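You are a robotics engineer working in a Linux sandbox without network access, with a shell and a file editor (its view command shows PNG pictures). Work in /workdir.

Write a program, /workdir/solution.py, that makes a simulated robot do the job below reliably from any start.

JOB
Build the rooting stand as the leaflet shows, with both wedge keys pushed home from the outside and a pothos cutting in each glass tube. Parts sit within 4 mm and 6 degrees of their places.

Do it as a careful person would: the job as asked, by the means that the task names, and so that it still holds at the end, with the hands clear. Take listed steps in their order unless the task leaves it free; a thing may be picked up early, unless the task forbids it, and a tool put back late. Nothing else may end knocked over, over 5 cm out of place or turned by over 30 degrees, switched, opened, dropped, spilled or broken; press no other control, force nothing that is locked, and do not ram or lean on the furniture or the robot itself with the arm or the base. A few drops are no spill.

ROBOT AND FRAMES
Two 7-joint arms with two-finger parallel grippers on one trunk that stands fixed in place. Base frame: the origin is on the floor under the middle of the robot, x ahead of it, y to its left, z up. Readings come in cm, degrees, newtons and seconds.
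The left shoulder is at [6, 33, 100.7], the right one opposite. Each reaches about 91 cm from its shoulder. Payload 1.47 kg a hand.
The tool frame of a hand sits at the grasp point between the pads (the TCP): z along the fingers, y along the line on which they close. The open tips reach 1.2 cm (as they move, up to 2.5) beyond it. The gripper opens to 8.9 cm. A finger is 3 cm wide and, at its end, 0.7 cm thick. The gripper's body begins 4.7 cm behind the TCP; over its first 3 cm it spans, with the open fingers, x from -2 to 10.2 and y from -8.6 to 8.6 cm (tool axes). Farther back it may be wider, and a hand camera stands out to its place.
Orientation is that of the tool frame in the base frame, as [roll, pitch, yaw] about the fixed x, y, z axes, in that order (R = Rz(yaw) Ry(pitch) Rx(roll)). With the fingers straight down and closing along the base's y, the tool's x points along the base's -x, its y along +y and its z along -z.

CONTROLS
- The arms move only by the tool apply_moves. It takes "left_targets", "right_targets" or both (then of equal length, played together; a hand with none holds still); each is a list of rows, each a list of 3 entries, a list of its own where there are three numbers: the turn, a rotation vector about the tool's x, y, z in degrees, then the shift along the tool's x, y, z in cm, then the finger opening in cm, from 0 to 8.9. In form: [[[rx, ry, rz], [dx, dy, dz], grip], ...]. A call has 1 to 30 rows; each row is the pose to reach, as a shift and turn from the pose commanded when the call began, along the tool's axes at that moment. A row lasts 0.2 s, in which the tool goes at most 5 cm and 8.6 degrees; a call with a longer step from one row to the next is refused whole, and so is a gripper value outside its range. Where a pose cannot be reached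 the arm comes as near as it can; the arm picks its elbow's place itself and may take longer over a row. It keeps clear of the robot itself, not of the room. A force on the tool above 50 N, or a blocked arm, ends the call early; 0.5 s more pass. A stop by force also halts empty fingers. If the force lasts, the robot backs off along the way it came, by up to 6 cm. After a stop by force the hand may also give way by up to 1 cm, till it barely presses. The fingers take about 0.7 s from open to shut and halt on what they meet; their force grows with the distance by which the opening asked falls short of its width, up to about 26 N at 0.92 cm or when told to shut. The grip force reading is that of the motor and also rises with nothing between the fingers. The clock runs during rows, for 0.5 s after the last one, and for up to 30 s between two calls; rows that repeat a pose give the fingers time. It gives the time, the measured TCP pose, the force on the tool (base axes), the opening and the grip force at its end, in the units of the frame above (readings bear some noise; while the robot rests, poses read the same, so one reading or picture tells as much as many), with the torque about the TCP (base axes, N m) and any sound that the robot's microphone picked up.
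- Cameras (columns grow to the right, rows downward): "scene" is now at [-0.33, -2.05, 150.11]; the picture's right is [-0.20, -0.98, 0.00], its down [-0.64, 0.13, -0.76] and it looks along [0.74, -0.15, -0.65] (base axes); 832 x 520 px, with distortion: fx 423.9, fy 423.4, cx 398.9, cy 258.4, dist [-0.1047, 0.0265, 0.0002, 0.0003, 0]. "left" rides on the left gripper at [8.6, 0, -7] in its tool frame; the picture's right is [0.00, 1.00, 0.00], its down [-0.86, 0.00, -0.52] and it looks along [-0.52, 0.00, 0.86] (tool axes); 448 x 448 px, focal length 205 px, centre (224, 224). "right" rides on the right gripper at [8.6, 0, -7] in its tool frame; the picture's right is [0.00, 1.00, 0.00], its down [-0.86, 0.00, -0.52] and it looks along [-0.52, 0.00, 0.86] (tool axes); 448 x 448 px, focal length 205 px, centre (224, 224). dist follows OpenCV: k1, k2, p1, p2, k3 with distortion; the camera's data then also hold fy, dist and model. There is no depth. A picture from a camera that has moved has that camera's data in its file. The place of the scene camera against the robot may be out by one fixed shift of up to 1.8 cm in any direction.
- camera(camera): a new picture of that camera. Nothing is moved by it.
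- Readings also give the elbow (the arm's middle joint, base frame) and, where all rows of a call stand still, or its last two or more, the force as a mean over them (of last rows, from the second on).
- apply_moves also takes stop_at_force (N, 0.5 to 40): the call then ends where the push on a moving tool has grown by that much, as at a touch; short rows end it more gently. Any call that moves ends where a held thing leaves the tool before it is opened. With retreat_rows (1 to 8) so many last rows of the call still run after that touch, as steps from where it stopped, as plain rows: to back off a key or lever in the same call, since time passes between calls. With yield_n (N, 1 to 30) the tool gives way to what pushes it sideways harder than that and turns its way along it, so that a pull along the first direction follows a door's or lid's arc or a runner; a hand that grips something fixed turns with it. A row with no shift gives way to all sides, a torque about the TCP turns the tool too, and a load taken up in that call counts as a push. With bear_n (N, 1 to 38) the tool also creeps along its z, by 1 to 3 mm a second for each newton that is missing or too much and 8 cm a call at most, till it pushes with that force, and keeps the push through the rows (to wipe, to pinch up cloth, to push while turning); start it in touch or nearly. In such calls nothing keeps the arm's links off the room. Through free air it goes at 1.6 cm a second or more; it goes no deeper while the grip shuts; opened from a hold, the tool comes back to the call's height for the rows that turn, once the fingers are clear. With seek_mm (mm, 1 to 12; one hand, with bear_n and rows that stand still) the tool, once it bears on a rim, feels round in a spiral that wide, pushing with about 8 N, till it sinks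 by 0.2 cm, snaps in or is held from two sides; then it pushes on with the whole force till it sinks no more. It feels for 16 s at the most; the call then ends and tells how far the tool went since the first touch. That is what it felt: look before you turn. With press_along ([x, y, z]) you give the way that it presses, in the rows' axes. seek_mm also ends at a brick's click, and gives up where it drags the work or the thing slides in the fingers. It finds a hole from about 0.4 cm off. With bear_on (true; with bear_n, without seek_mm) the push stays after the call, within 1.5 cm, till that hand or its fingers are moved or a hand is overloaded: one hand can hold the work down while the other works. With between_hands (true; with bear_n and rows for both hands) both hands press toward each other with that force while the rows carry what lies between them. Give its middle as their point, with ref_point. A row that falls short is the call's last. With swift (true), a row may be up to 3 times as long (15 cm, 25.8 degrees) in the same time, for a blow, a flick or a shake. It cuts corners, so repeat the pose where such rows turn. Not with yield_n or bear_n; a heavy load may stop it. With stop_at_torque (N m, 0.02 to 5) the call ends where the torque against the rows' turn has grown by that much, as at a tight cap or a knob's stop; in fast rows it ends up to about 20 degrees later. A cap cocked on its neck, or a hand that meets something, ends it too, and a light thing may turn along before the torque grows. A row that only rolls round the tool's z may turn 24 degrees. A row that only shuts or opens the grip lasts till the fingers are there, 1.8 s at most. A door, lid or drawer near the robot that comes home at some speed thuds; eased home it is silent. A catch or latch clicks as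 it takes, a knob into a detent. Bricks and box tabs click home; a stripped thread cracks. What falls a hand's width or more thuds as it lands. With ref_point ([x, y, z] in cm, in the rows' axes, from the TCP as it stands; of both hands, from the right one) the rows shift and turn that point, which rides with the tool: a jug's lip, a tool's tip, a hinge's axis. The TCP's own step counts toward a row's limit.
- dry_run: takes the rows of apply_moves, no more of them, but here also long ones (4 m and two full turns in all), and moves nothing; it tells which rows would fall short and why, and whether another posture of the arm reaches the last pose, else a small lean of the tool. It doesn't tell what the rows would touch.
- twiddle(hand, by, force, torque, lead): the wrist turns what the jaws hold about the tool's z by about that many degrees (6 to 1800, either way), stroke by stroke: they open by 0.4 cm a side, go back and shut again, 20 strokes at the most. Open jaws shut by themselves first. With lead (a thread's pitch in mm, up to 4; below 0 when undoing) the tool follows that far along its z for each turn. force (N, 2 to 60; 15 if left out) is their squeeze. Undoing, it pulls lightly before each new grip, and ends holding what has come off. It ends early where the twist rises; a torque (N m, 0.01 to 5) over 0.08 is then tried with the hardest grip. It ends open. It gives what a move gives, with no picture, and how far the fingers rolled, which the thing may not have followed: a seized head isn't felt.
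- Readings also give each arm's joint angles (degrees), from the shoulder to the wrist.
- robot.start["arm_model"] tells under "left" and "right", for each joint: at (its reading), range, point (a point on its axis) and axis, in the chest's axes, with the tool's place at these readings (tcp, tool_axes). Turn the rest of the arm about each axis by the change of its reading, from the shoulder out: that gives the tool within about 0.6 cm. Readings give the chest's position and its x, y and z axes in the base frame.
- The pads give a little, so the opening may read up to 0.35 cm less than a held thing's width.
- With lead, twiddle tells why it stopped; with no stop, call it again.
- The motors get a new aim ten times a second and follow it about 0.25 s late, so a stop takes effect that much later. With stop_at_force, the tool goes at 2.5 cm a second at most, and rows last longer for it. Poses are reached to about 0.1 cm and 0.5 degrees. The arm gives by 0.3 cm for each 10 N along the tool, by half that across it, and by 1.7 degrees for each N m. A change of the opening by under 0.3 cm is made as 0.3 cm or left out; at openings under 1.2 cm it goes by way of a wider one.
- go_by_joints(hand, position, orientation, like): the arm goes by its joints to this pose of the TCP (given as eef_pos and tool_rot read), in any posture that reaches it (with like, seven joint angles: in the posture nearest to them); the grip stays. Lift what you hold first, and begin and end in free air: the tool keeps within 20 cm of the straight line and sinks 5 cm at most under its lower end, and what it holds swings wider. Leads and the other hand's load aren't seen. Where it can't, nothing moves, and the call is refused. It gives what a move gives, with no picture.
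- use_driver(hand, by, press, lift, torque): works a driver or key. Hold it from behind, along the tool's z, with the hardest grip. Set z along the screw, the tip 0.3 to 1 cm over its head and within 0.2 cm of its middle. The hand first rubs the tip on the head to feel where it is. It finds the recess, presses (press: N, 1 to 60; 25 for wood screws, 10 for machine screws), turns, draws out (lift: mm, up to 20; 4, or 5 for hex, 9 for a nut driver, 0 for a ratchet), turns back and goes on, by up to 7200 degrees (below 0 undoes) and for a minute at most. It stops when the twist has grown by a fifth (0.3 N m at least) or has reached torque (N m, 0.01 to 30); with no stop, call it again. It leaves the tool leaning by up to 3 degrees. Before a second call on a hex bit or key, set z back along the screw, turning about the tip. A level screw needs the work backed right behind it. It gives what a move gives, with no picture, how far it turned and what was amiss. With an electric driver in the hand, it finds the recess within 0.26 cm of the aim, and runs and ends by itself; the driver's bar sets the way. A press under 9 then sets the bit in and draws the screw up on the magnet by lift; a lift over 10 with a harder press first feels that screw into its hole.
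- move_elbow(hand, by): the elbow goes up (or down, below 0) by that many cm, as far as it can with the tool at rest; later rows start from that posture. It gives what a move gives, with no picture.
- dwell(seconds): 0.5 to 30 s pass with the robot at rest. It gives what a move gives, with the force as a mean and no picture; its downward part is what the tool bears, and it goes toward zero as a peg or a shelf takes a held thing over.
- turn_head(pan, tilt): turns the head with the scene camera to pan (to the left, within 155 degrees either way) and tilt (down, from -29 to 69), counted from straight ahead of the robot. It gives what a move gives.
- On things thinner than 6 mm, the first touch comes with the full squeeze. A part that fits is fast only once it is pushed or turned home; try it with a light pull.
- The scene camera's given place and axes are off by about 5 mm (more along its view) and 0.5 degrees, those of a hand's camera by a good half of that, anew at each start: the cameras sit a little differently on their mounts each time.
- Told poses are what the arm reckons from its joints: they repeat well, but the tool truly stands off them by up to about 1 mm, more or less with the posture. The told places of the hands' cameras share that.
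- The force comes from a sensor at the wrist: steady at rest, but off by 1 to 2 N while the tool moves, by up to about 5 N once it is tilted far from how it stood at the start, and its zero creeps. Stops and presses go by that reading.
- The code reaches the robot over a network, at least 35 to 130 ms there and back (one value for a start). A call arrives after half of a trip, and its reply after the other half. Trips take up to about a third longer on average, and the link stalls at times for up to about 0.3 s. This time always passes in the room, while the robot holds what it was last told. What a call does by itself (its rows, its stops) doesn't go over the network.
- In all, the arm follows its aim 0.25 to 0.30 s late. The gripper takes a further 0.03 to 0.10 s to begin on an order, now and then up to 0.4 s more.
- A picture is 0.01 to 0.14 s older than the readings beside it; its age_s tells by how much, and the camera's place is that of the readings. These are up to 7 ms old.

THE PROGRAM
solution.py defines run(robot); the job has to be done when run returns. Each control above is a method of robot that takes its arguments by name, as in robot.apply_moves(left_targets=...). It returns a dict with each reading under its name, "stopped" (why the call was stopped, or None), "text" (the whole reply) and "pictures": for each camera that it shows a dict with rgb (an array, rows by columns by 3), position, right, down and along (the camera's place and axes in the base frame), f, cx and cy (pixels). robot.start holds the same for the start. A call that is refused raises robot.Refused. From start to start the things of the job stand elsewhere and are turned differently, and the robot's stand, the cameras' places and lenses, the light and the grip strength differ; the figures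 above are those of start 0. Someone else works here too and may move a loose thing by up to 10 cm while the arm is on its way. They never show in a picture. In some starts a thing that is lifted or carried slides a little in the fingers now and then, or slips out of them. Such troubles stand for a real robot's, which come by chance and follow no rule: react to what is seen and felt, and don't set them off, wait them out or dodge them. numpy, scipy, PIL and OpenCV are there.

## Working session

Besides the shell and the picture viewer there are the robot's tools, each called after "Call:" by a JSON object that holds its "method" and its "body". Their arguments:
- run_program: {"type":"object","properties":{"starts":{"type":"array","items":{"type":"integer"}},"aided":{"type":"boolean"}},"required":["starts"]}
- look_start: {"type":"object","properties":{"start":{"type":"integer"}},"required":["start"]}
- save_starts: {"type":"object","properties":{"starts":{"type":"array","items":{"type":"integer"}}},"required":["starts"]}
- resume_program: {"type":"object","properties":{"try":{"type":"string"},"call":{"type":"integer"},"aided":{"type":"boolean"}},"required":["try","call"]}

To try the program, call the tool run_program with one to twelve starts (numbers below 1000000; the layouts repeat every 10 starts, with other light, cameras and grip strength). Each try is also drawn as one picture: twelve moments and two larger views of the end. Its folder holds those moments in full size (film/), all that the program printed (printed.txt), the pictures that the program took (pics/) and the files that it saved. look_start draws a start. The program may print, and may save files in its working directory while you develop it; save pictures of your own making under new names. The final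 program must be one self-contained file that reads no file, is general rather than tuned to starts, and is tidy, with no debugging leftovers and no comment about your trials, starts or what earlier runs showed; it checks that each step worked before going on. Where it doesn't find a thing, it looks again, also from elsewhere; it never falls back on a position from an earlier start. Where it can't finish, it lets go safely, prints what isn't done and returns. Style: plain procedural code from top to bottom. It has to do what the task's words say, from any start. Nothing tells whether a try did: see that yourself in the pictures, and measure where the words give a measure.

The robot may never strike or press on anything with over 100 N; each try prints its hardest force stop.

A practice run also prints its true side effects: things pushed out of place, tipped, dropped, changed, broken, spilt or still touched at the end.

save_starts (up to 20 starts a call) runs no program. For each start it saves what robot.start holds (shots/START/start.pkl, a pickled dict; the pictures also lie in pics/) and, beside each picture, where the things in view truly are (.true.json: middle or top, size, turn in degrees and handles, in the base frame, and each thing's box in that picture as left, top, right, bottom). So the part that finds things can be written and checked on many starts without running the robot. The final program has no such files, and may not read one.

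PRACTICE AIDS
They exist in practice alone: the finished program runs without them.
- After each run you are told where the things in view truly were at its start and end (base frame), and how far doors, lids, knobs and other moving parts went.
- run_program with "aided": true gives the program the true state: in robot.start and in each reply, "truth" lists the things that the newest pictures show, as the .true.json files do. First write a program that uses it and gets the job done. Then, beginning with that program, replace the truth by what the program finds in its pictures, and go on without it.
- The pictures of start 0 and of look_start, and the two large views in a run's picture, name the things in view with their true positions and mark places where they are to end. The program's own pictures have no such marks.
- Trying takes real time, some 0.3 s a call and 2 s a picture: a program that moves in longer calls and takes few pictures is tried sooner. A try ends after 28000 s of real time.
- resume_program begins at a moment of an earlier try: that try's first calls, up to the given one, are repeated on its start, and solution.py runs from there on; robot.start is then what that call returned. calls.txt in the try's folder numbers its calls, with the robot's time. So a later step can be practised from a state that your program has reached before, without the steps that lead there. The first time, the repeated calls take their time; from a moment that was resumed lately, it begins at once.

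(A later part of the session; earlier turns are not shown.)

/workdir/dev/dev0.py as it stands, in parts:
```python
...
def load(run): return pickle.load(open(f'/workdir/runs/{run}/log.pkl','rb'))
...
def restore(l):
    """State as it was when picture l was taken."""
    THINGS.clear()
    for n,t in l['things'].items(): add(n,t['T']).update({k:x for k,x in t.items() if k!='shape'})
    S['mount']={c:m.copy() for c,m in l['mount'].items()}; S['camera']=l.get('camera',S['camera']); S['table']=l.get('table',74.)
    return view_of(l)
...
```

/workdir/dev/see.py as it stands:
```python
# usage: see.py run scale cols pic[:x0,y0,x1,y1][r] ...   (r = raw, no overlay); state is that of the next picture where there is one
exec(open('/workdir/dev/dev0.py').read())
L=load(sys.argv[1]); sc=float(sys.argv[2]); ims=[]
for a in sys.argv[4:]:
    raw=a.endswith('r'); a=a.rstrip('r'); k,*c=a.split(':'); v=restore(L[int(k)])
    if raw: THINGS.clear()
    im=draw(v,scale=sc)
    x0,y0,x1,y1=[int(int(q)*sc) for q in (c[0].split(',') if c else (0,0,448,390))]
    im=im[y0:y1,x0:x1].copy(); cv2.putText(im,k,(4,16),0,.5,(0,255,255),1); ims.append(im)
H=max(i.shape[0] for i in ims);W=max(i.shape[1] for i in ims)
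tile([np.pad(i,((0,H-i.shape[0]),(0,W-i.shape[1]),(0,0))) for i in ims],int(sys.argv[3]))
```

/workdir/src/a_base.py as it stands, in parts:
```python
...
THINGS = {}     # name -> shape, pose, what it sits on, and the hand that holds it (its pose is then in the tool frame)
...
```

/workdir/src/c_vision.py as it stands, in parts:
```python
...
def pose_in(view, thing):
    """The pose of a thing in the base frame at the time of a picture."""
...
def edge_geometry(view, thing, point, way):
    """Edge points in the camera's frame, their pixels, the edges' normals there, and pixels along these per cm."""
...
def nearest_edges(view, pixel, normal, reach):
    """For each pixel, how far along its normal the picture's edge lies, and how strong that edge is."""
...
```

```bash
cd /workdir && python3 dev/see.py 011_start32 2.2 3 8:110,130,340,330 12:110,130,340,330 15:110,130,340,330r 16:110,130,340,330r 28:110,130,340,330r 29:110,130,340,330r; python3 - <<'E'
exec(open('/workdir/dev/dev0.py').read())
L=load('011_start32')
for k in (8,11,12,13,15,16,17,23,24,25,28,29,30):
    print(k,[(t['name'][:9],t['centre'],t['yaw']) for t in L[k]['truth'] if t['name'] in('wedge key','stepped upright','stand base')])
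print(L[30]['truth'][0])
E
```

```text
8 [('stand bas', [70.3, 4.9, 75.2], -99.0), ('wedge key', [67.9, -10.7, 89.1], -99.0), ('stepped u', [68.6, -6.1, 82.3], -99.0), ('wedge key', [64.6, 35.8, 75.2], 91.0)]
11 [('stand bas', [70.3, 4.9, 75.2], -99.0), ('wedge key', [68.5, -7.3, 88.1], -99.0), ('stepped u', [68.6, -6.1, 82.4], -99.0), ('wedge key', [64.6, 35.8, 75.2], 91.0)]
12 [('stand bas', [70.3, 4.9, 75.2], -99.0), ('wedge key', [68.5, -7.0, 88.1], -99.0), ('stepped u', [68.6, -6.1, 82.4], -99.0), ('wedge key', [64.6, 35.8, 75.2], 91.0)]
13 [('stand bas', [70.3, 4.9, 75.2], -99.0), ('wedge key', [68.5, -7.1, 88.1], -99.0), ('stepped u', [68.6, -6.1, 82.3], -99.0), ('wedge key', [64.6, 35.8, 75.2], 91.0)]
15 [('stand bas', [70.3, 4.9, 75.2], -99.0), ('wedge key', [68.5, -7.1, 88.1], -99.0), ('stepped u', [68.6, -6.1, 82.3], -99.0), ('wedge key', [64.6, 35.8, 75.2], 91.0)]
16 [('stand bas', [70.3, 4.9, 75.2], -99.0), ('wedge key', [68.6, -6.6, 88.2], -98.0), ('stepped u', [68.6, -6.3, 82.4], -99.0), ('wedge key', [64.6, 35.8, 75.2], 91.0)]
17 [('stand bas', [70.3, 4.9, 75.2], -99.0), ('stepped u', [72.0, 16.0, 82.3], -99.0), ('wedge key', [68.6, -6.5, 88.1], -99.0), ('stepped u', [68.6, -6.2, 82.3], -99.0), ('wedge key', [64.6, 35.8, 75.2], 91.0)]
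23 [('stand bas', [70.3, 4.9, 75.2], -99.0), ('stepped u', [72.0, 15.5, 82.4], -99.0), ('wedge key', [68.5, -7.3, 88.1], -99.0), ('stepped u', [68.6, -6.6, 82.4], -99.0), ('wedge key', [72.4, 17.7, 88.5], 81.0)]
24 [('stand bas', [70.3, 4.9, 75.2], -99.0), ('stepped u', [71.9, 15.3, 82.4], -99.0), ('wedge key', [68.4, -7.7, 88.2], -99.0), ('stepped u', [68.5, -6.8, 82.4], -99.0), ('wedge key', [72.2, 17.3, 88.5], 81.0)]
25 [('stand bas', [70.3, 4.9, 75.2], -99.0), ('stepped u', [71.9, 15.3, 82.4], -99.0), ('wedge key', [68.4, -7.8, 88.2], -99.0), ('stepped u', [68.5, -6.8, 82.4], -99.0), ('wedge key', [72.3, 17.2, 88.5], 81.0)]
28 [('stand bas', [70.3, 4.9, 75.2], -99.0), ('stepped u', [72.0, 16.0, 82.3], -99.0), ('wedge key', [68.6, -6.7, 88.1], -98.0), ('stepped u', [68.6, -6.1, 82.3], -99.0), ('wedge key', [72.4, 17.9, 88.1], 81.0)]
29 [('stand bas', [70.3, 4.9, 75.2], -99.0), ('stepped u', [72.1, 16.3, 82.4], -99.0), ('wedge key', [68.7, -6.2, 88.1], -98.0), ('stepped u', [68.7, -5.9, 82.4], -99.0), ('wedge key', [72.1, 16.7, 88.2], 81.0)]
30 [('stand bas', [70.3, 4.9, 75.2], -99.0), ('stepped u', [72.0, 16.0, 82.3], -99.0), ('wedge key', [68.6, -6.6, 88.1], -98.0), ('stepped u', [68.6, -6.1, 82.4], -99.0), ('wedge key', [72.1, 16.4, 88.1], 81.0)]
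{'name': 'stand base', 'centre': [70.3, 4.9, 75.2], 'size': [28.0, 9.2, 2.4], 'yaw': -99.0, 'tilt': 0, 'foot_top_z': [74.0, 76.4]}
```

View /workdir/view/m.png

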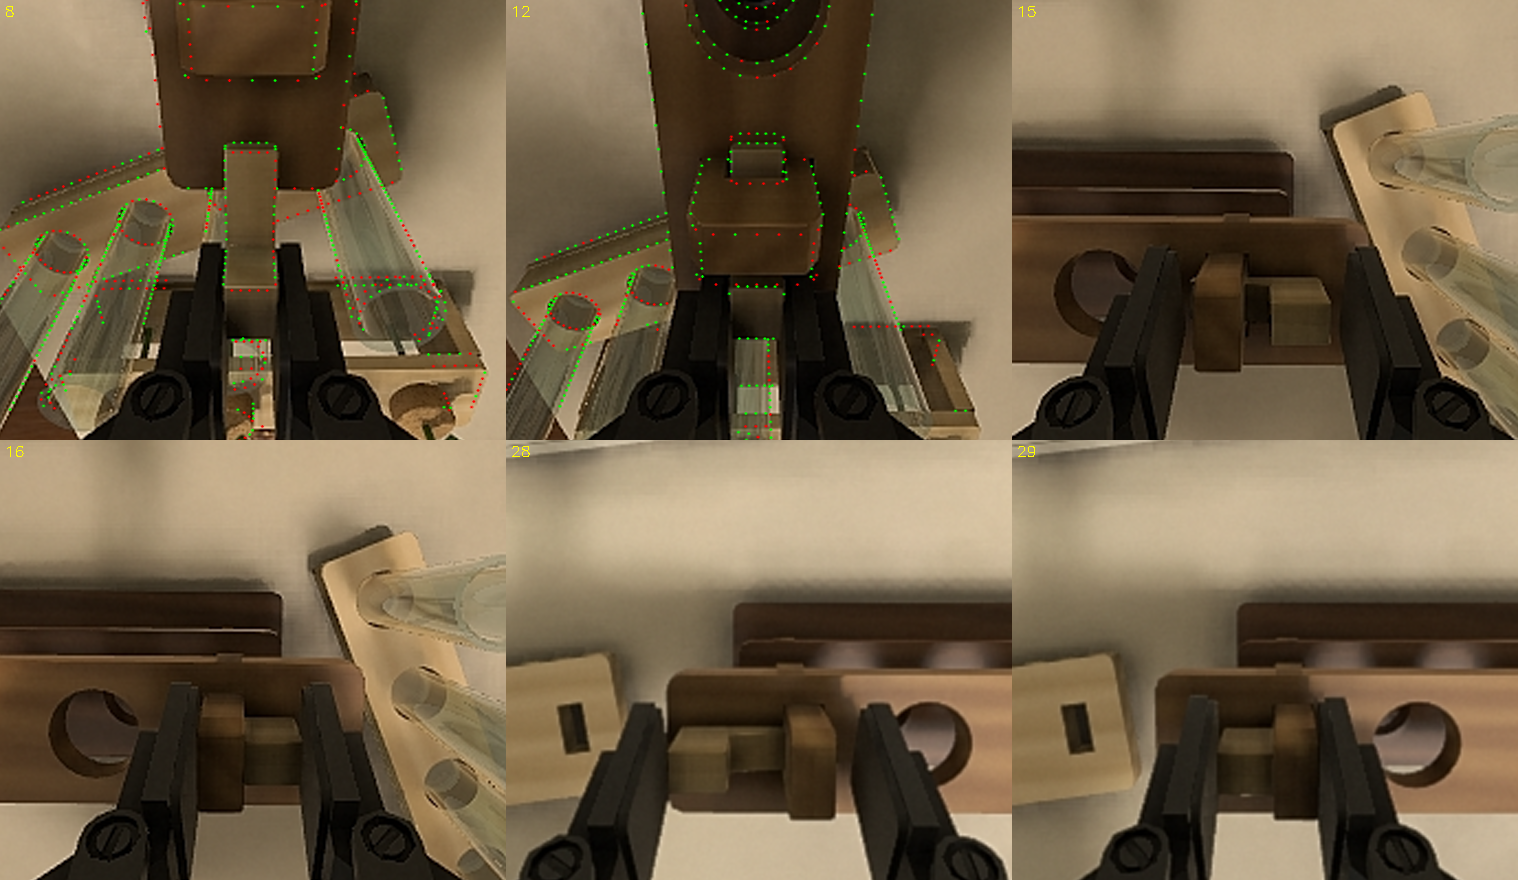

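```bash
cd /workdir && python3 - <<'E'
exec(open('/workdir/dev/dev0.py').read())
L=load('011_start32')
print(L[16]['read']['text']); print([k for k in L[16]['read']])
for k in range(30,len(L)):
    o=[(t['name'][:5],t['centre'],t['tilt']) for t in L[k]['truth'] if t['name'] in('wedge key','stepped upright','stand base') or (t['name']=='glass tube' and t['centre'][1]>-8)]
    if L[k]['cam']=='left': print(k,' '.join('%s%s%s'%(a[0],b,c or '') for a,b,c in o))
E
sed -n '/option tube/,$p' runs/011_start32/dbg.txt | grep -E "tap|end |held|there|option|TROUBLE|pic" | cut -c1-130 | head -90
```

```text
time: 277.6
left_eef_pos: [47.0, 35.98, 102.94]
left_tool_rot: [-180.0, -31.1, 0.0]
left_ft_force: [-0.4, 0.7, 0.8]
left_mean force: [-0.42, 0.61, 0.78]
left_ft_torque: [-0.09, 0.0, -0.05]
left_grip_width: 2.63
left_finger_force: 0.0
left_joint angles: [-1.7, -34.8, -3.1, 150.0, 1.2, 33.8, -5.5]
left_elbow: [-6.4, 32.91, 127.71]
right_eef_pos: [68.29, -7.25, 90.72]
right_tool_rot: [-179.8, -24.9, -8.5]
right_ft_force: [0.9, 1.2, 0.8]
right_mean force: [0.93, 1.0, 0.67]
right_ft_torque: [-0.04, 0.12, -0.02]
right_grip_width: 2.81
right_finger_force: 25.3
right_joint angles: [28.6, 29.4, -3.9, 94.6, -19.7, 36.6, 47.9]
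right_elbow: [22.8, -24.2, 123.6]
right joints allow a turn about the tool's z of: [170.0, -240.0]
chest position: [-0.0, 0.01, 100.69]
chest axes: [[1.0, 0.0, 0.0], [0.0, 1.0, 0.0], [0.0, 0.0, 1.0]]
head pan, tilt: [6.2, 47.1]
['stopped', 'text', 'time', 'left_eef_pos', 'left_tool_rot', 'left_ft_force', 'left_mean force', 'left_ft_torque', 'left_grip_width', 'left_finger_force', 'left_joint angles', 'left_elbow', 'right_eef_pos', 'right_tool_rot', 'right_ft_force', 'right_mean force', 'right_ft_torque', 'right_grip_width', 'right_finger_force', 'right_joint angles', 'right_elbow', "right joints allow a turn about the tool's z of", 'chest position', 'chest axes', 'head pan, tilt']
30 s[70.3, 4.9, 75.2] s[72.0, 16.0, 82.3] w[68.6, -6.6, 88.1] s[68.6, -6.1, 82.4] w[72.1, 16.4, 88.1]
38 s[70.3, 4.9, 75.2] s[72.0, 16.0, 82.3] w[68.6, -6.6, 88.1] s[68.6, -6.1, 82.4] w[72.1, 16.4, 88.1] g[71.4, 12.1, 95.2]
39 s[70.3, 4.9, 75.2] s[72.0, 16.0, 82.3] w[68.6, -6.6, 88.1] s[68.6, -6.1, 82.3] w[72.1, 16.4, 88.1] g[71.5, 12.1, 83.3]
42 s[70.3, 4.9, 75.2] s[72.0, 16.0, 82.3] w[68.6, -6.6, 88.1] s[68.6, -6.1, 82.3] w[72.1, 16.3, 88.1] g[71.4, 12.0, 81.6]
47 s[70.3, 4.9, 75.2] s[72.0, 16.0, 82.3] w[68.6, -6.6, 88.1] s[68.6, -6.1, 82.3] w[72.1, 16.3, 88.1] g[71.4, 12.0, 81.6] g[70.9, 7.3, 95.0]
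48 s[70.3, 4.9, 75.2] s[72.0, 16.0, 82.3] w[68.6, -6.6, 88.1] s[68.6, -6.1, 82.3] w[72.1, 16.3, 88.1] g[71.4, 12.0, 81.6] g[70.8, 7.3, 83.4]
51 s[70.3, 4.9, 75.2] s[72.0, 16.0, 82.3] w[68.6, -6.6, 88.1] s[68.6, -6.1, 82.3] w[72.1, 16.3, 88.1] g[71.4, 12.0, 81.6] g[70.7, 7.3, 81.5]
56 s[70.3, 4.9, 75.2] s[72.0, 16.0, 82.3] w[68.5, -7.2, 88.1] s[68.7, -6.1, 82.3] w[72.1, 16.4, 88.1] g[71.4, 12.1, 81.5] g[70.7, 7.3, 81.5] g[70.1, 2.7, 95.2]
57 s[70.3, 4.9, 75.2] s[72.0, 16.0, 82.3] w[68.5, -7.1, 88.1] s[68.7, -6.1, 82.3] w[72.1, 16.4, 88.1] g[71.4, 12.1, 81.5] g[70.7, 7.3, 81.5] g[70.0, 2.7, 83.4]
60 s[70.3, 4.9, 75.2] s[72.0, 16.0, 82.3] w[68.5, -7.1, 88.1] s[68.7, -6.1, 82.3] w[72.1, 16.4, 88.1] g[71.4, 12.1, 81.5] g[70.7, 7.3, 81.5] g[70.0, 2.6, 81.5]
65 s[70.2, 4.2, 75.2] s[71.6, 15.3, 82.3] w[68.5, -8.2, 88.1] s[68.7, -6.9, 82.3] w[71.7, 15.9, 88.1] g[71.1, 11.3, 81.5] g[70.5, 6.6, 81.5] g[69.8, 1.8, 81.5] g[69.3, -2.2, 95.2]
67 s[70.2, 4.2, 75.2] s[71.6, 15.3, 82.3] w[68.5, -8.2, 88.1] s[68.7, -6.9, 82.3] w[71.7, 15.9, 88.1] g[71.1, 11.3, 81.5] g[70.5, 6.6, 81.5] g[69.8, 1.8, 81.5] g[69.4, -2.2, 95.2]
69 s[70.2, 4.2, 75.2] s[71.6, 15.3, 82.3] w[68.5, -8.2, 88.1] s[68.7, -6.9, 82.3] w[71.7, 15.9, 88.1] g[71.1, 11.3, 81.5] g[70.5, 6.6, 81.5] g[69.8, 1.8, 81.5] g[69.4, -2.2, 95.2]
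71 s[70.2, 4.2, 75.2] s[71.6, 15.3, 82.3] w[68.5, -8.2, 88.1] s[68.7, -6.9, 82.3] w[71.7, 15.9, 88.1] g[71.1, 11.3, 81.5] g[70.5, 6.6, 81.5] g[69.8, 1.8, 81.5] g[69.4, -2.2, 95.2]1
73 s[70.2, 4.2, 75.2] s[71.6, 15.3, 82.3] w[68.5, -8.2, 88.1] s[68.7, -6.9, 82.3] w[71.7, 15.9, 88.1] g[71.1, 11.3, 81.5] g[70.5, 6.6, 81.5] g[69.8, 1.8, 81.5] g[69.3, -2.1, 95.2]
   option tube 1 right az 13 tilt 50 worth 0.17 cost 0.00
#95  331.4 pic right 031
   there? tube 1 0.75 0.81 68 [0.05 0.08 0.13] 0.19
#99  335.8 pic right 032
   there? tube 1 0.75 0.81 48 [-0.01 -0.06  0.05] -0.20
#102  338.4 pic right 033
   held tube 1 [0.44 0.32 0.54 0.52 0.37 0.38 0.46 0.38] 42 [-0.04 -0.00 -0.67] [-0.00 0.31 -0.00]
TROUBLE the tube 1 slid in the fingers and was put back
   option tube 1 right az 13 tilt 50 worth 0.17 cost 0.00
#107  346.4 pic right 034
   there? tube 1 0.73 0.68 68 [-0.02  0.06 -0.03] 0.07
#111  350.3 pic right 035
   there? tube 1 0.73 0.55 48 [ 0.04 -0.    0.03] -0.13
#114  352.9 pic right 036
   held tube 1 [0.53 0.48 0.49 0.42 0.44 0.34 0.31 0.26] 41 [0.01 0.01 -0.36] [-0.00 0.01 0.00]
#116  359.2 pic right 037
   there? base 0.76 0.76 75 [ 0.07 -0.06  0.04] 0.08
   held tube 1 [0.51 0.43 0.38 0.44 0.49 0.49 0.36 0.43] 43 [0.05 -0.01 -0.17] [0.00 0.00 -0.00]
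#117  359.2 pic left 038
      tap tube 1 11.450000000000001 (0, 0) [0.01 -0.03 10.89] [-0.10 0.02 -0.16]
      tap tube 1 5.87 (0, 0) [0.02 -0.07 5.23] [-0.10 0.02 -0.16]
      end tube 1 [-0.01 -0.03 1.29] [-0.10 0.02 -0.26]
#123  371.5 pic left 039
#124  371.5 pic right 040
#127  374.5 pic right 041
   there? tube 1 0.81 0.49 54 [0.02 0.   0.02] -0.04
#128  374.5 pic left 042
   option tube 2 right az 13 tilt 50 worth 0.78 cost 0.00
#131  379.9 pic right 043
   there? tube 2 0.77 0.72 66 [-0.03 -0.02 -0.  ] 0.11
#135  383.7 pic right 044
   there? tube 2 0.81 0.74 48 [ 0.01 -0.01 -0.  ] 0.05
#138  386.3 pic right 045
   held tube 2 [0.56 0.48 0.47 0.48 0.49 0.42 0.42 0.35] 41 [-0.02 0.02 -0.31] [-0.00 0.00 0.00]
#140  393.1 pic right 046
   there? base 0.78 0.78 64 [-0.04  0.02  0.1 ] -0.02
   held tube 2 [0.53 0.45 0.38 0.47 0.44 0.42 0.29 0.34] 42 [-0.02 -0.02 -0.28] [0.00 0.00 -0.00]
#141  393.1 pic left 047
      tap tube 2 11.450000000000001 (0, 0) [0.03 0.02 10.92] [0.06 -0.02 0.14]
      tap tube 2 5.87 (0, 0) [0.03 0.05 5.37] [0.12 -0.03 0.22]
      end tube 2 [0.05 0.02 1.34] [0.12 -0.03 0.32]
#147  404.9 pic left 048
#148  404.9 pic right 049
#151  408.2 pic right 050
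   there? tube 2 0.77 0.58 54 [0.04 0.02 0.01] -0.06
#152  408.2 pic left 051
   option tube 3 right az 14 tilt 50 worth 0.78 cost 0.00
#155  412.3 pic right 052
   there? tube 3 0.83 0.75 66 [ 0.04 -0.07 -0.03] -0.13
#159  416.3 pic right 053
   there? tube 3 0.80 0.83 48 [-0.05  0.06  0.03] 0.11
#162  419.5 pic right 054
   held tube 3 [0.60 0.48 0.52 0.38 0.47 0.36 0.40 0.50] 41 [-0.02 0.02 -0.38] [-0.00 0.00 0.00]
#164  424.3 pic right 055
   there? base 0.76 0.76 64 [-0.05 -0.06 -0.03] -0.03
   held tube 3 [0.51 0.43 0.38 0.48 0.46 0.36 0.36 0.42] 42 [0.01 -0.05 -0.20] [0.00 0.00 -0.00]
#165  424.3 pic left 056
      tap tube 3 11.450000000000001 (0, 0) [0.03 -0.01 10.93] [-0.06 0.06 0.07]
      tap tube 3 5.87 (0, 0) [-0.02 0.01 5.40] [0.00 0.05 0.15]
      end tube 3 [0.01 0.05 1.36] [0.00 0.05 0.25]
#171  436.4 pic left 057
#172  436.4 pic right 058
#175  439.4 pic right 059
   there? tube 3 0.76 0.46 52 [0.03 0.01 0.01] 0.05
#176  439.4 pic left 060
   option tube 4 right az 14 tilt 50 worth 0.17 cost 0.00
#179  443.1 pic right 061
   there? tube 4 0.84 0.68 66 [-0.03  0.   -0.03] -0.02
#183  447.0 pic right 062
   there? tube 4 0.76 0.66 48 [ 0.02 -0.04  0.04] 0.05
#186  449.6 pic right 063
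   held tube 4 [0.63 0.55 0.49 0.52 0.61 0.44 0.31 0.53] 40 [-0.01 0.02 -0.37] [-0.00 0.01 0.00]
#188  453.9 pic right 064
   there? base 0.56 0.56 70 [-0.11 -0.05  0.01] 1.32
   held tube 4 [0.58 0.50 0.54 0.37 0.32 0.31 0.37 0.42] 42 [-0.01 -0.07 -0.00] [0.00 0.00 -0.00]
#189  453.9 pic left 065
      tap tube 4 11.450000000000001 (0, 0) [0.04 0.01 11.81] [-0.21 -0.11 -0.25]
      tap tube 4 11.450000000000001 (0, 1) [0.01 0.15 11.80] [0.38 -0.09 0.24]
      tap tube 4 11.450000000000001 (0, -1) [-0.08 -0.11 11.83] [-0.15 0.38 0.25]
      tap tube 4 11.450000000000001 (1, 0) [0.07 -0.07 11.80] [-0.14 -0.12 -0.28]
      tap tube 4 11.450000000000001 (-1, 0) [-0.04 0.12 11.79] [0.30 -0.18 0.16]
      tap tube 4 11.450000000000001 (1, 1) [0.03 -0.01 11.79] [-0.22 0.29 -0.23]
      tap tube 4 11.450000000000001 (-1, -1) [-0.02 -0.09 11.79] [-0.16 -0.22 0.22]
      tap tube 4 11.450000000000001 (1, -1) [0.11 -0.02 11.78] [0.35 -0.29 -0.26]
      tap tube 4 11.450000000000001 (-1, 1) [-0.13 0.05 11.80] [-0.17 0.19 0.25]
TROUBLE the tube 4 does not go in
#209  475.5 pic right 066
   there? base 0.58 0.58 75 [ 0.02  0.01 -0.02] -0.11
   held tube 4 [0.56 0.48 0.36 0.38 0.38 0.29 0.39 0.32] 42 [-0.00 -0.00 -0.00] [0.00 0.00 -0.00]
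#210  475.5 pic left 067
```

```bash
cd /workdir && sed -n '/^#149 /,/^#165 /p;/^#173 /,/^#189 /p' runs/011_start32/dbg.txt | grep -E "move|travel|grip" | cut -c1-175; python3 - <<'E'
exec(open('/workdir/dev/dev0.py').read())
L=load('011_start32')
for k in range(50,66):
    o=[(t['name'][:5],t['centre'],t['tilt']) for t in L[k]['truth'] if t['name'] in('wedge key','stand base') and t['centre'][1]<8]
    print(k,' '.join('%s%s%s'%(a[0],b,c or '') for a,b,c in o))
E
python3 dev/see.py 011_start32 1.15 3 52r 53r 54r 61r 62r 63r
```

```text
#149  406.2 grip r 3.4 -> 3.46 0.1 [0.2 -0.1 0.3] 
#150  408.2 move r [64.40 8.30 95.45] e [-0.03 0.02 0.06] [0.1 -0.0 0.2] F [0.3 0.1 0.1] [-0.01 0.04 -0.02] w 3.46  elb 108  
#153  411.3 travel r [60.12 -17.51 95.97] e [-0.03 0.00 0.04] [0.1 0.2 0.1] F [0.2 0.1 0.0] [-0.01 0.04 -0.01] w 3.46 [30 3 -9 142 20 -15 -15] elb 129  
#154  412.3 move r [60.12 -17.51 93.41] e [0.00 -0.04 0.06] [0.1 0.0 -0.1] F [0.3 -0.4 1.0] [-0.01 0.12 0.05] w 3.46  elb 129  
#156  413.3 grip r 3.4 -> 3.46 0.1 [0.4 0.0 0.2] 
#157  414.5 move r [63.14 -16.86 90.81] e [0.03 0.03 0.02] [0.1 -0.1 0.1] F [0.1 0.1 0.1] [-0.03 0.02 -0.02] w 3.46  elb 127  
#158  416.3 move r [65.38 -16.33 88.88] e [0.02 0.05 0.06] [0.1 -0.1 0.1] F [0.3 0.1 0.1] [-0.02 0.05 -0.01] w 3.46  elb 126  
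#160  418.0 grip r 1.8 -> 2.66 24.5 [0.2 0.0 0.1] 
#161  419.5 move r [65.38 -16.28 92.33] e [-0.01 -0.02 0.02] [-0.0 -0.0 -0.0] F [0.1 0.0 -0.7] [-0.01 0.03 -0.02] w 2.66  elb 127  
#163  424.3 move r [69.06 2.76 102.80] e [-0.00 0.05 0.04] [0.0 0.1 0.1] F [0.4 0.3 0.0] [0.00 0.13 -0.04] w 2.66  elb 121  
#173  437.6 grip r 3.4 -> 3.38 0.0 [0.2 0.0 0.3] 
#174  439.4 move r [63.67 3.56 95.43] e [0.05 -0.01 0.03] [0.0 0.2 0.1] F [-0.1 -0.2 -0.2] [0.02 -0.02 0.02] w 3.38  elb 120  
#177  442.0 travel r [65.36 -16.25 95.96] e [-0.00 -0.05 0.06] [0.0 -0.0 -0.1] F [0.1 0.1 0.2] [-0.02 0.05 -0.01] w 3.38 [29 12 -12 131 8 -12 -3] elb 128  
#178  443.1 move r [65.36 -16.25 93.40] e [-0.00 0.01 0.01] [0.0 -0.0 -0.2] F [0.0 0.2 -0.2] [-0.03 -0.02 -0.05] w 3.38  elb 127  
#180  444.0 grip r 3.4 -> 3.38 0.0 [0.2 0.1 0.2] 
#181  445.2 move r [68.31 -15.53 90.80] e [0.07 0.02 -0.04] [0.0 -0.0 -0.1] F [0.0 0.3 0.0] [-0.04 0.00 -0.04] w 3.38  elb 125  
#182  447.0 move r [70.55 -15.00 88.87] e [0.03 -0.02 0.05] [0.0 -0.0 -0.1] F [0.0 -0.1 0.0] [-0.01 0.01 0.00] w 3.38  elb 123  
#184  448.1 grip r 1.8 -> 2.66 20.2 [-0.2 0.0 0.1] 
#185  449.6 move r [70.56 -15.02 92.31] e [-0.04 0.02 0.03] [-0.1 -0.0 -0.1] F [0.1 -0.2 -0.5] [0.01 0.05 0.02] w 2.66  elb 125  
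#187  453.9 move r [68.27 -2.04 102.76] e [0.02 -0.02 0.06] [-0.2 -0.1 -0.1] F [0.2 0.0 -0.3] [-0.03 0.08 -0.02] w 2.66  elb 125  
50 s[70.3, 4.9, 75.2] w[68.6, -6.6, 88.1]
51 s[70.3, 4.9, 75.2] w[68.6, -6.6, 88.1]
52 s[70.3, 4.9, 75.2] w[68.5, -7.2, 88.1]
53 s[70.3, 4.9, 75.2] w[68.5, -7.2, 88.1]
54 s[70.3, 4.9, 75.2] w[68.5, -7.2, 88.1]
55 s[70.3, 4.9, 75.2] w[68.5, -7.2, 88.1]
56 s[70.3, 4.9, 75.2] w[68.5, -7.2, 88.1]
57 s[70.3, 4.9, 75.2] w[68.5, -7.1, 88.1]
58 s[70.3, 4.9, 75.2] w[68.5, -7.1, 88.1]
59 s[70.3, 4.9, 75.2] w[68.5, -7.1, 88.1]
60 s[70.3, 4.9, 75.2] w[68.5, -7.1, 88.1]
61 s[70.2, 4.2, 75.2] w[68.5, -8.2, 88.1]
62 s[70.2, 4.2, 75.2] w[68.5, -8.2, 88.1]
63 s[70.2, 4.2, 75.2] w[68.5, -8.2, 88.1]
64 s[70.2, 4.2, 75.2] w[68.5, -8.2, 88.1]
65 s[70.2, 4.2, 75.2] w[68.5, -8.2, 88.1]
```

View /workdir/view/m.png

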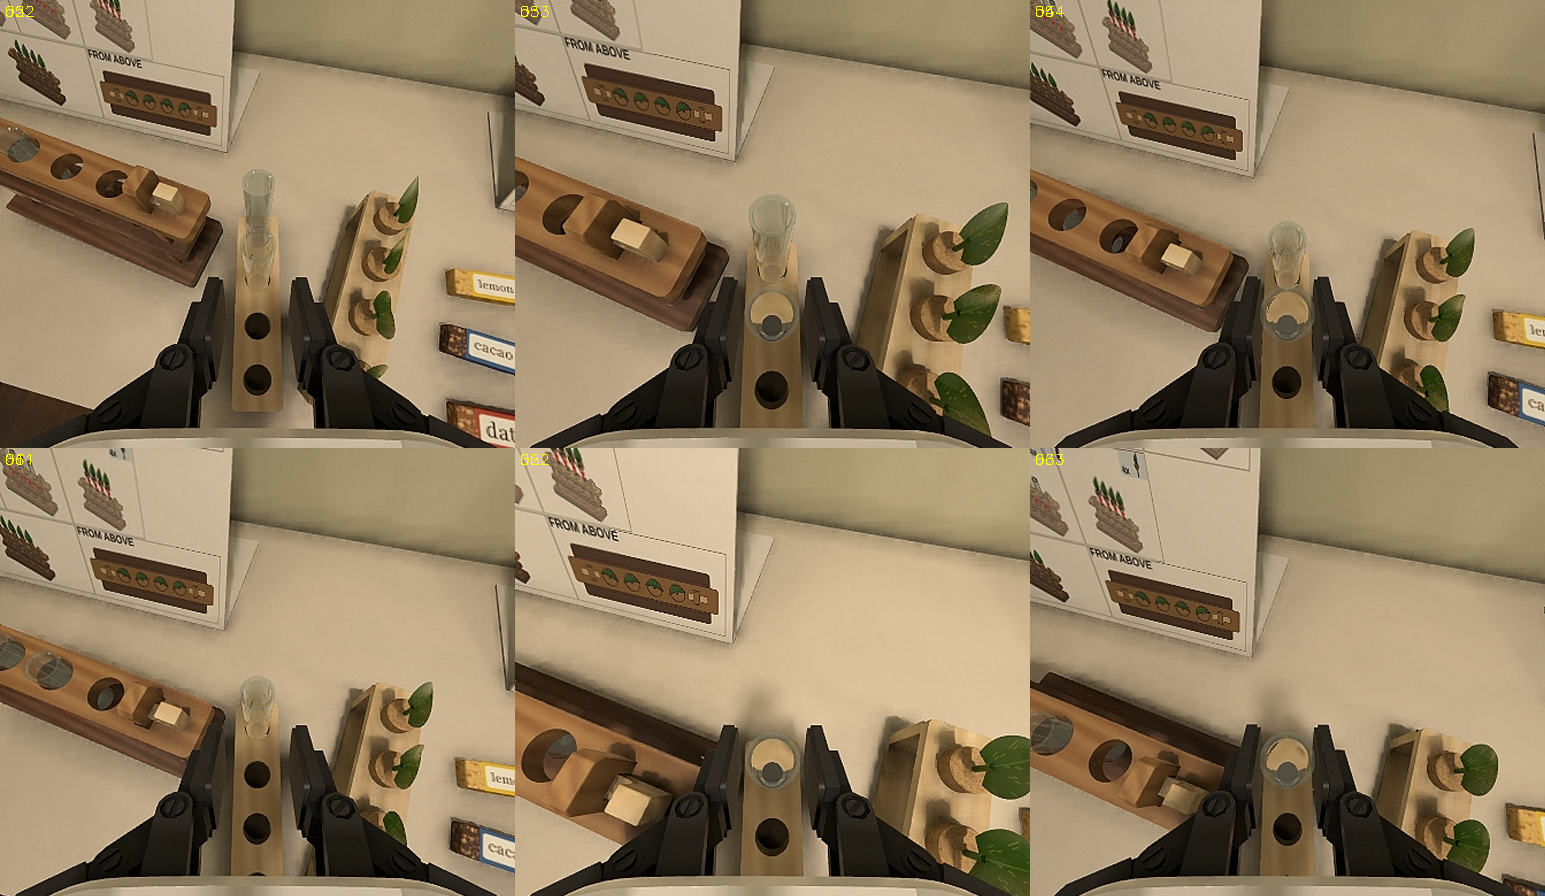

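```bash
cd /workdir && python3 dev/see.py 011_start32 5 3 13:175,190,275,290r 17:175,190,275,290r 30:175,190,275,290r 16:175,210,275,310r 29:175,210,275,310r 42:175,250,275,350r; cp view/m.png view/a.png; python3 dev/see.py 011_start32 2 2 38:60,60,400,380r 42:60,60,400,380
```

```text
(no output)
```

View /workdir/view/a.png

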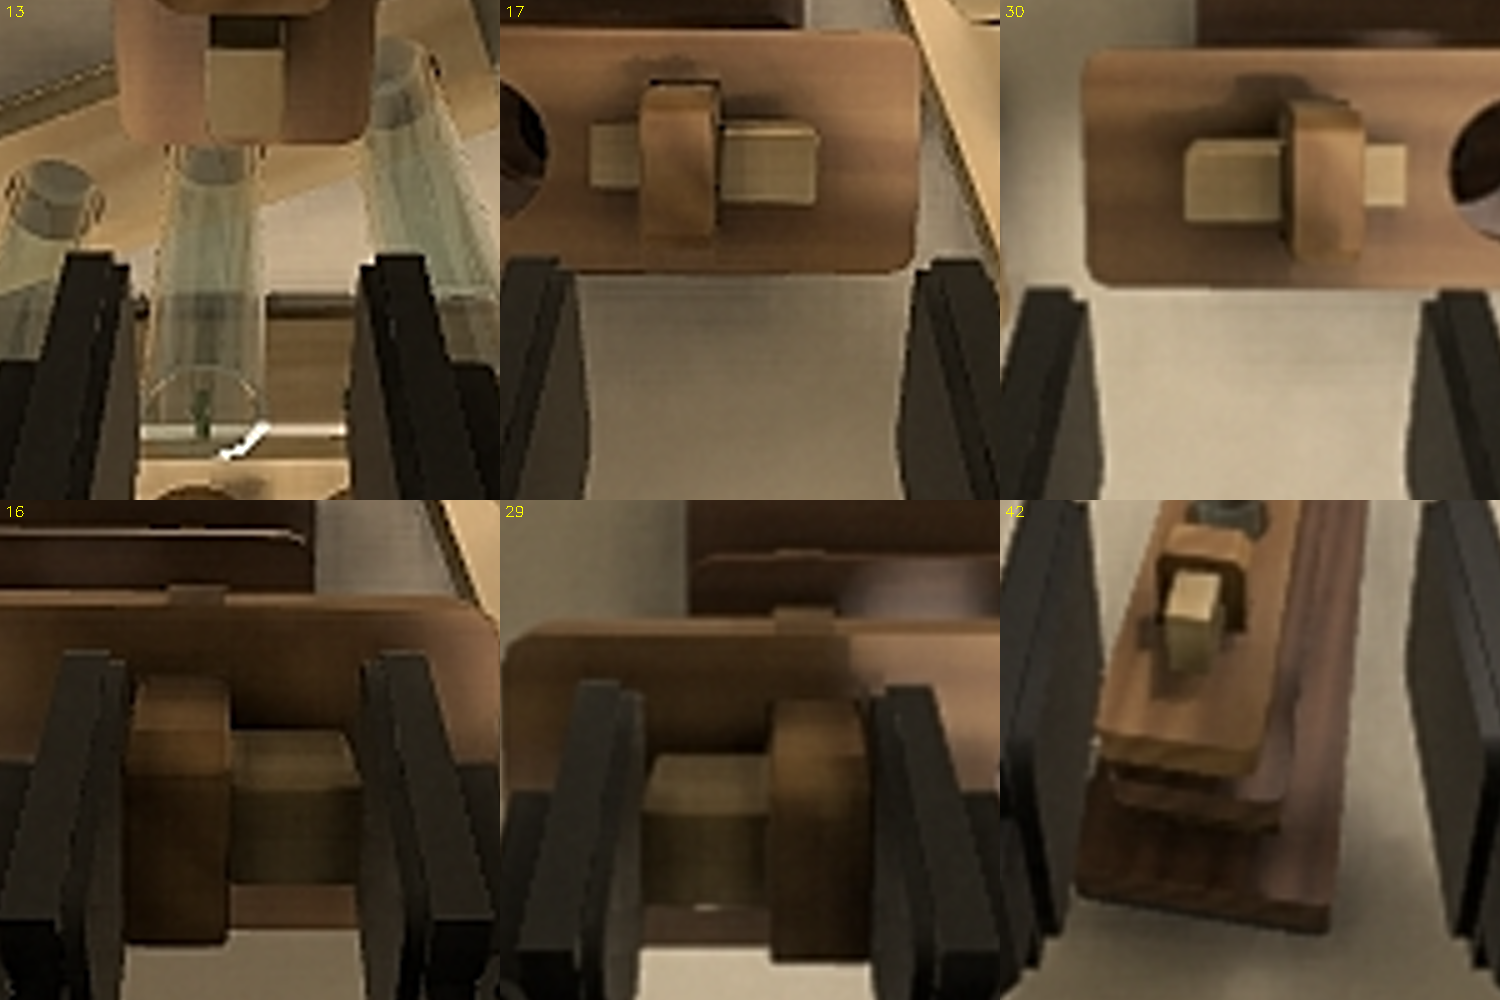

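View /workdir/view/m.png

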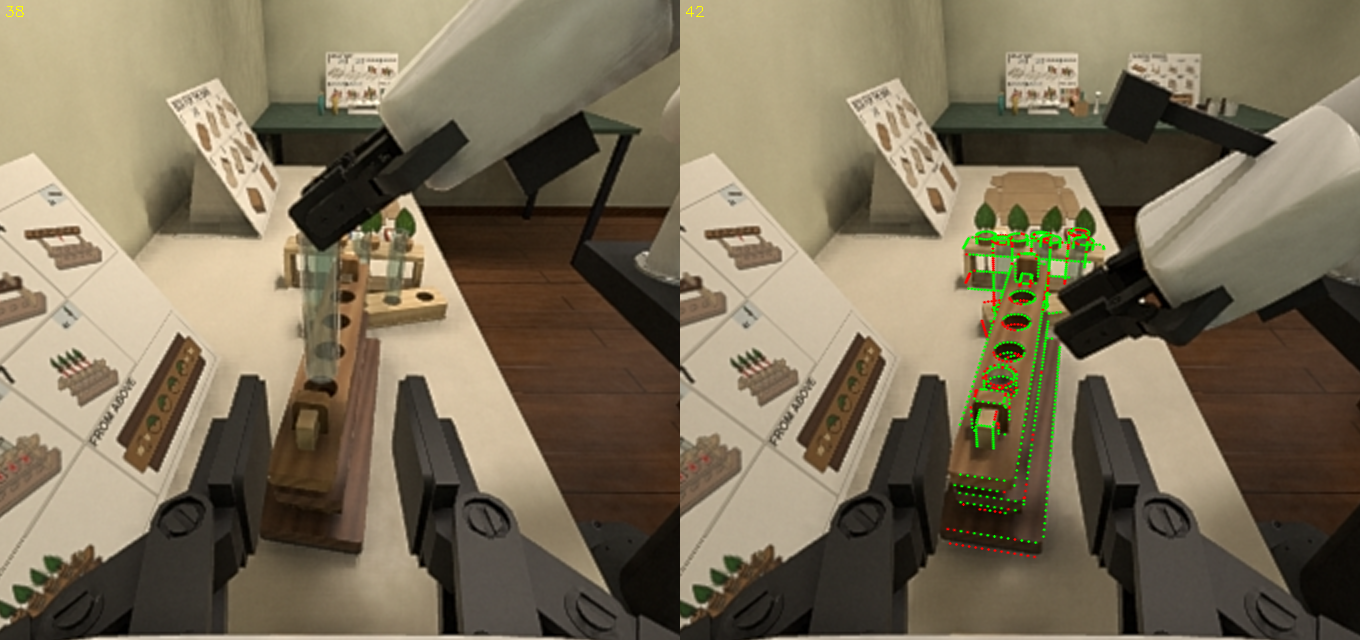

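```bash
cd /workdir && python3 dev/see.py 011_start32 6 3 36:182,225,266,315r 37:182,225,266,315r 40:182,225,266,315r 36:182,225,266,315 55:182,225,266,315r 50:182,130,266,220r
```

```text
(no output)
```

View /workdir/view/m.png

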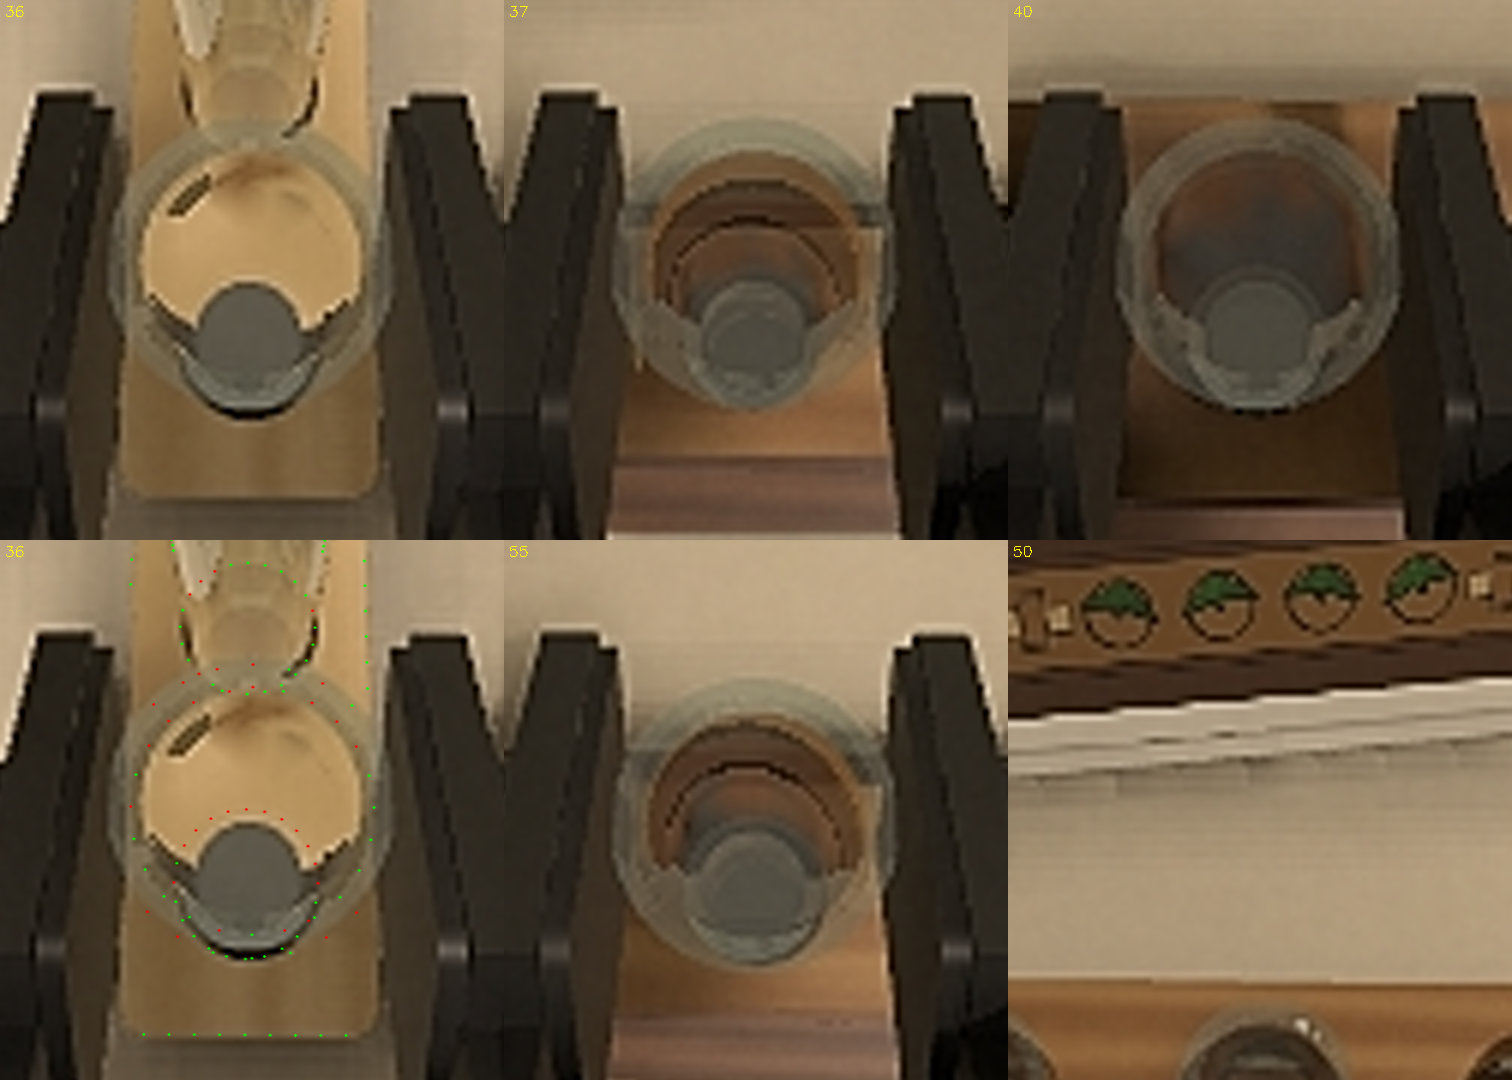

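```bash
cd /workdir && cat > /tmp/t.py <<'E'
exec(open('/workdir/dev/dev0.py').read())
L=load('011_start32')
def radial(v,n,z,rs):
    T=pose_in(v,THINGS[n]); out=[]
    a=np.linspace(0,2*np.pi,48,endpoint=False)
    for r in rs:
        p=np.c_[r*np.cos(a),r*np.sin(a),0*a+z]; w=np.c_[-np.sin(a),np.cos(a),0*a]
        l,px,nn,sl=edge_geometry(v,THINGS[n],p,w); o,c=nearest_edges(v,px,nn,1.5)
        out.append((np.exp(-(o/.6)**2)*np.clip((c-1.5)/4,0,1)).mean())
    return np.array(out)
ks=[(33,1),(36,1),(45,2),(54,3),(63,4),(32,1),(44,2),(53,3),(62,4)]
rs=np.arange(.9,1.5,.04); print(rs)
for z in (13.5,):
    for k,n in ks:
        v=restore(L[k]); print(k,radial(v,f'tube {n}',z,rs))
for z in (0,.5,1,1.5,2,3,4,5,6,7,8):
    print(z,np.mean([radial(restore(L[k]),f'tube {n}',z,rs) for k,n in ks],0))
E
python3 /tmp/t.py;  python3 dev/see.py 011_start32 5 2 38:185,160,265,270r 31:184,170,264,280r
```

```text
[0.9  0.94 0.98 1.02 1.06 1.1  1.14 1.18 1.22 1.26 1.3  1.34 1.38 1.42 1.46]
33 [0.26 0.23 0.36 0.72 0.47 0.11 0.41 0.59 0.22 0.15 0.16 0.73 0.38 0.06 0.1 ]
36 [0.19 0.27 0.36 0.43 0.46 0.4  0.38 0.38 0.4  0.29 0.35 0.35 0.27 0.24 0.16]
45 [0.34 0.26 0.34 0.64 0.5  0.36 0.45 0.52 0.29 0.19 0.32 0.5  0.36 0.12 0.12]
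54 [0.2  0.3  0.3  0.68 0.53 0.18 0.38 0.54 0.36 0.17 0.25 0.7  0.35 0.09 0.11]
63 [0.26 0.18 0.36 0.62 0.47 0.23 0.47 0.49 0.27 0.18 0.25 0.57 0.37 0.13 0.16]
32 [0.12 0.21 0.45 0.44 0.38 0.43 0.36 0.33 0.29 0.12 0.34 0.36 0.36 0.23 0.16]
44 [0.1  0.13 0.28 0.71 0.42 0.18 0.51 0.45 0.15 0.09 0.19 0.61 0.36 0.13 0.16]
53 [0.15 0.36 0.3  0.25 0.42 0.53 0.34 0.22 0.29 0.41 0.3  0.24 0.22 0.32 0.22]
62 [0.16 0.09 0.21 0.52 0.62 0.27 0.46 0.45 0.35 0.14 0.25 0.45 0.38 0.16 0.19]
0 [0.17 0.25 0.36 0.49 0.57 0.58 0.45 0.28 0.23 0.31 0.43 0.4  0.31 0.29 0.34]
0.5 [0.17 0.3  0.47 0.61 0.63 0.5  0.3  0.2  0.23 0.38 0.44 0.35 0.27 0.29 0.36]
1 [0.2  0.4  0.61 0.67 0.55 0.35 0.22 0.18 0.28 0.39 0.4  0.31 0.26 0.32 0.37]
1.5 [0.3  0.54 0.67 0.59 0.39 0.26 0.19 0.21 0.3  0.37 0.37 0.28 0.26 0.33 0.36]
2 [0.43 0.61 0.6  0.45 0.31 0.23 0.22 0.23 0.29 0.35 0.34 0.26 0.27 0.35 0.36]
3 [0.43 0.42 0.39 0.34 0.25 0.23 0.22 0.22 0.27 0.32 0.3  0.27 0.33 0.36 0.3 ]
4 [0.27 0.33 0.33 0.28 0.24 0.21 0.2  0.23 0.28 0.33 0.3  0.28 0.32 0.32 0.25]
5 [0.19 0.25 0.3  0.29 0.23 0.2  0.22 0.24 0.27 0.29 0.28 0.29 0.31 0.27 0.2 ]
6 [0.15 0.22 0.3  0.29 0.23 0.2  0.22 0.22 0.24 0.28 0.28 0.29 0.28 0.22 0.18]
7 [0.16 0.22 0.28 0.26 0.2  0.2  0.21 0.2  0.25 0.31 0.28 0.25 0.23 0.19 0.17]
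8 [0.14 0.18 0.24 0.24 0.19 0.2  0.2  0.2  0.27 0.28 0.24 0.23 0.2  0.2  0.2 ]
```

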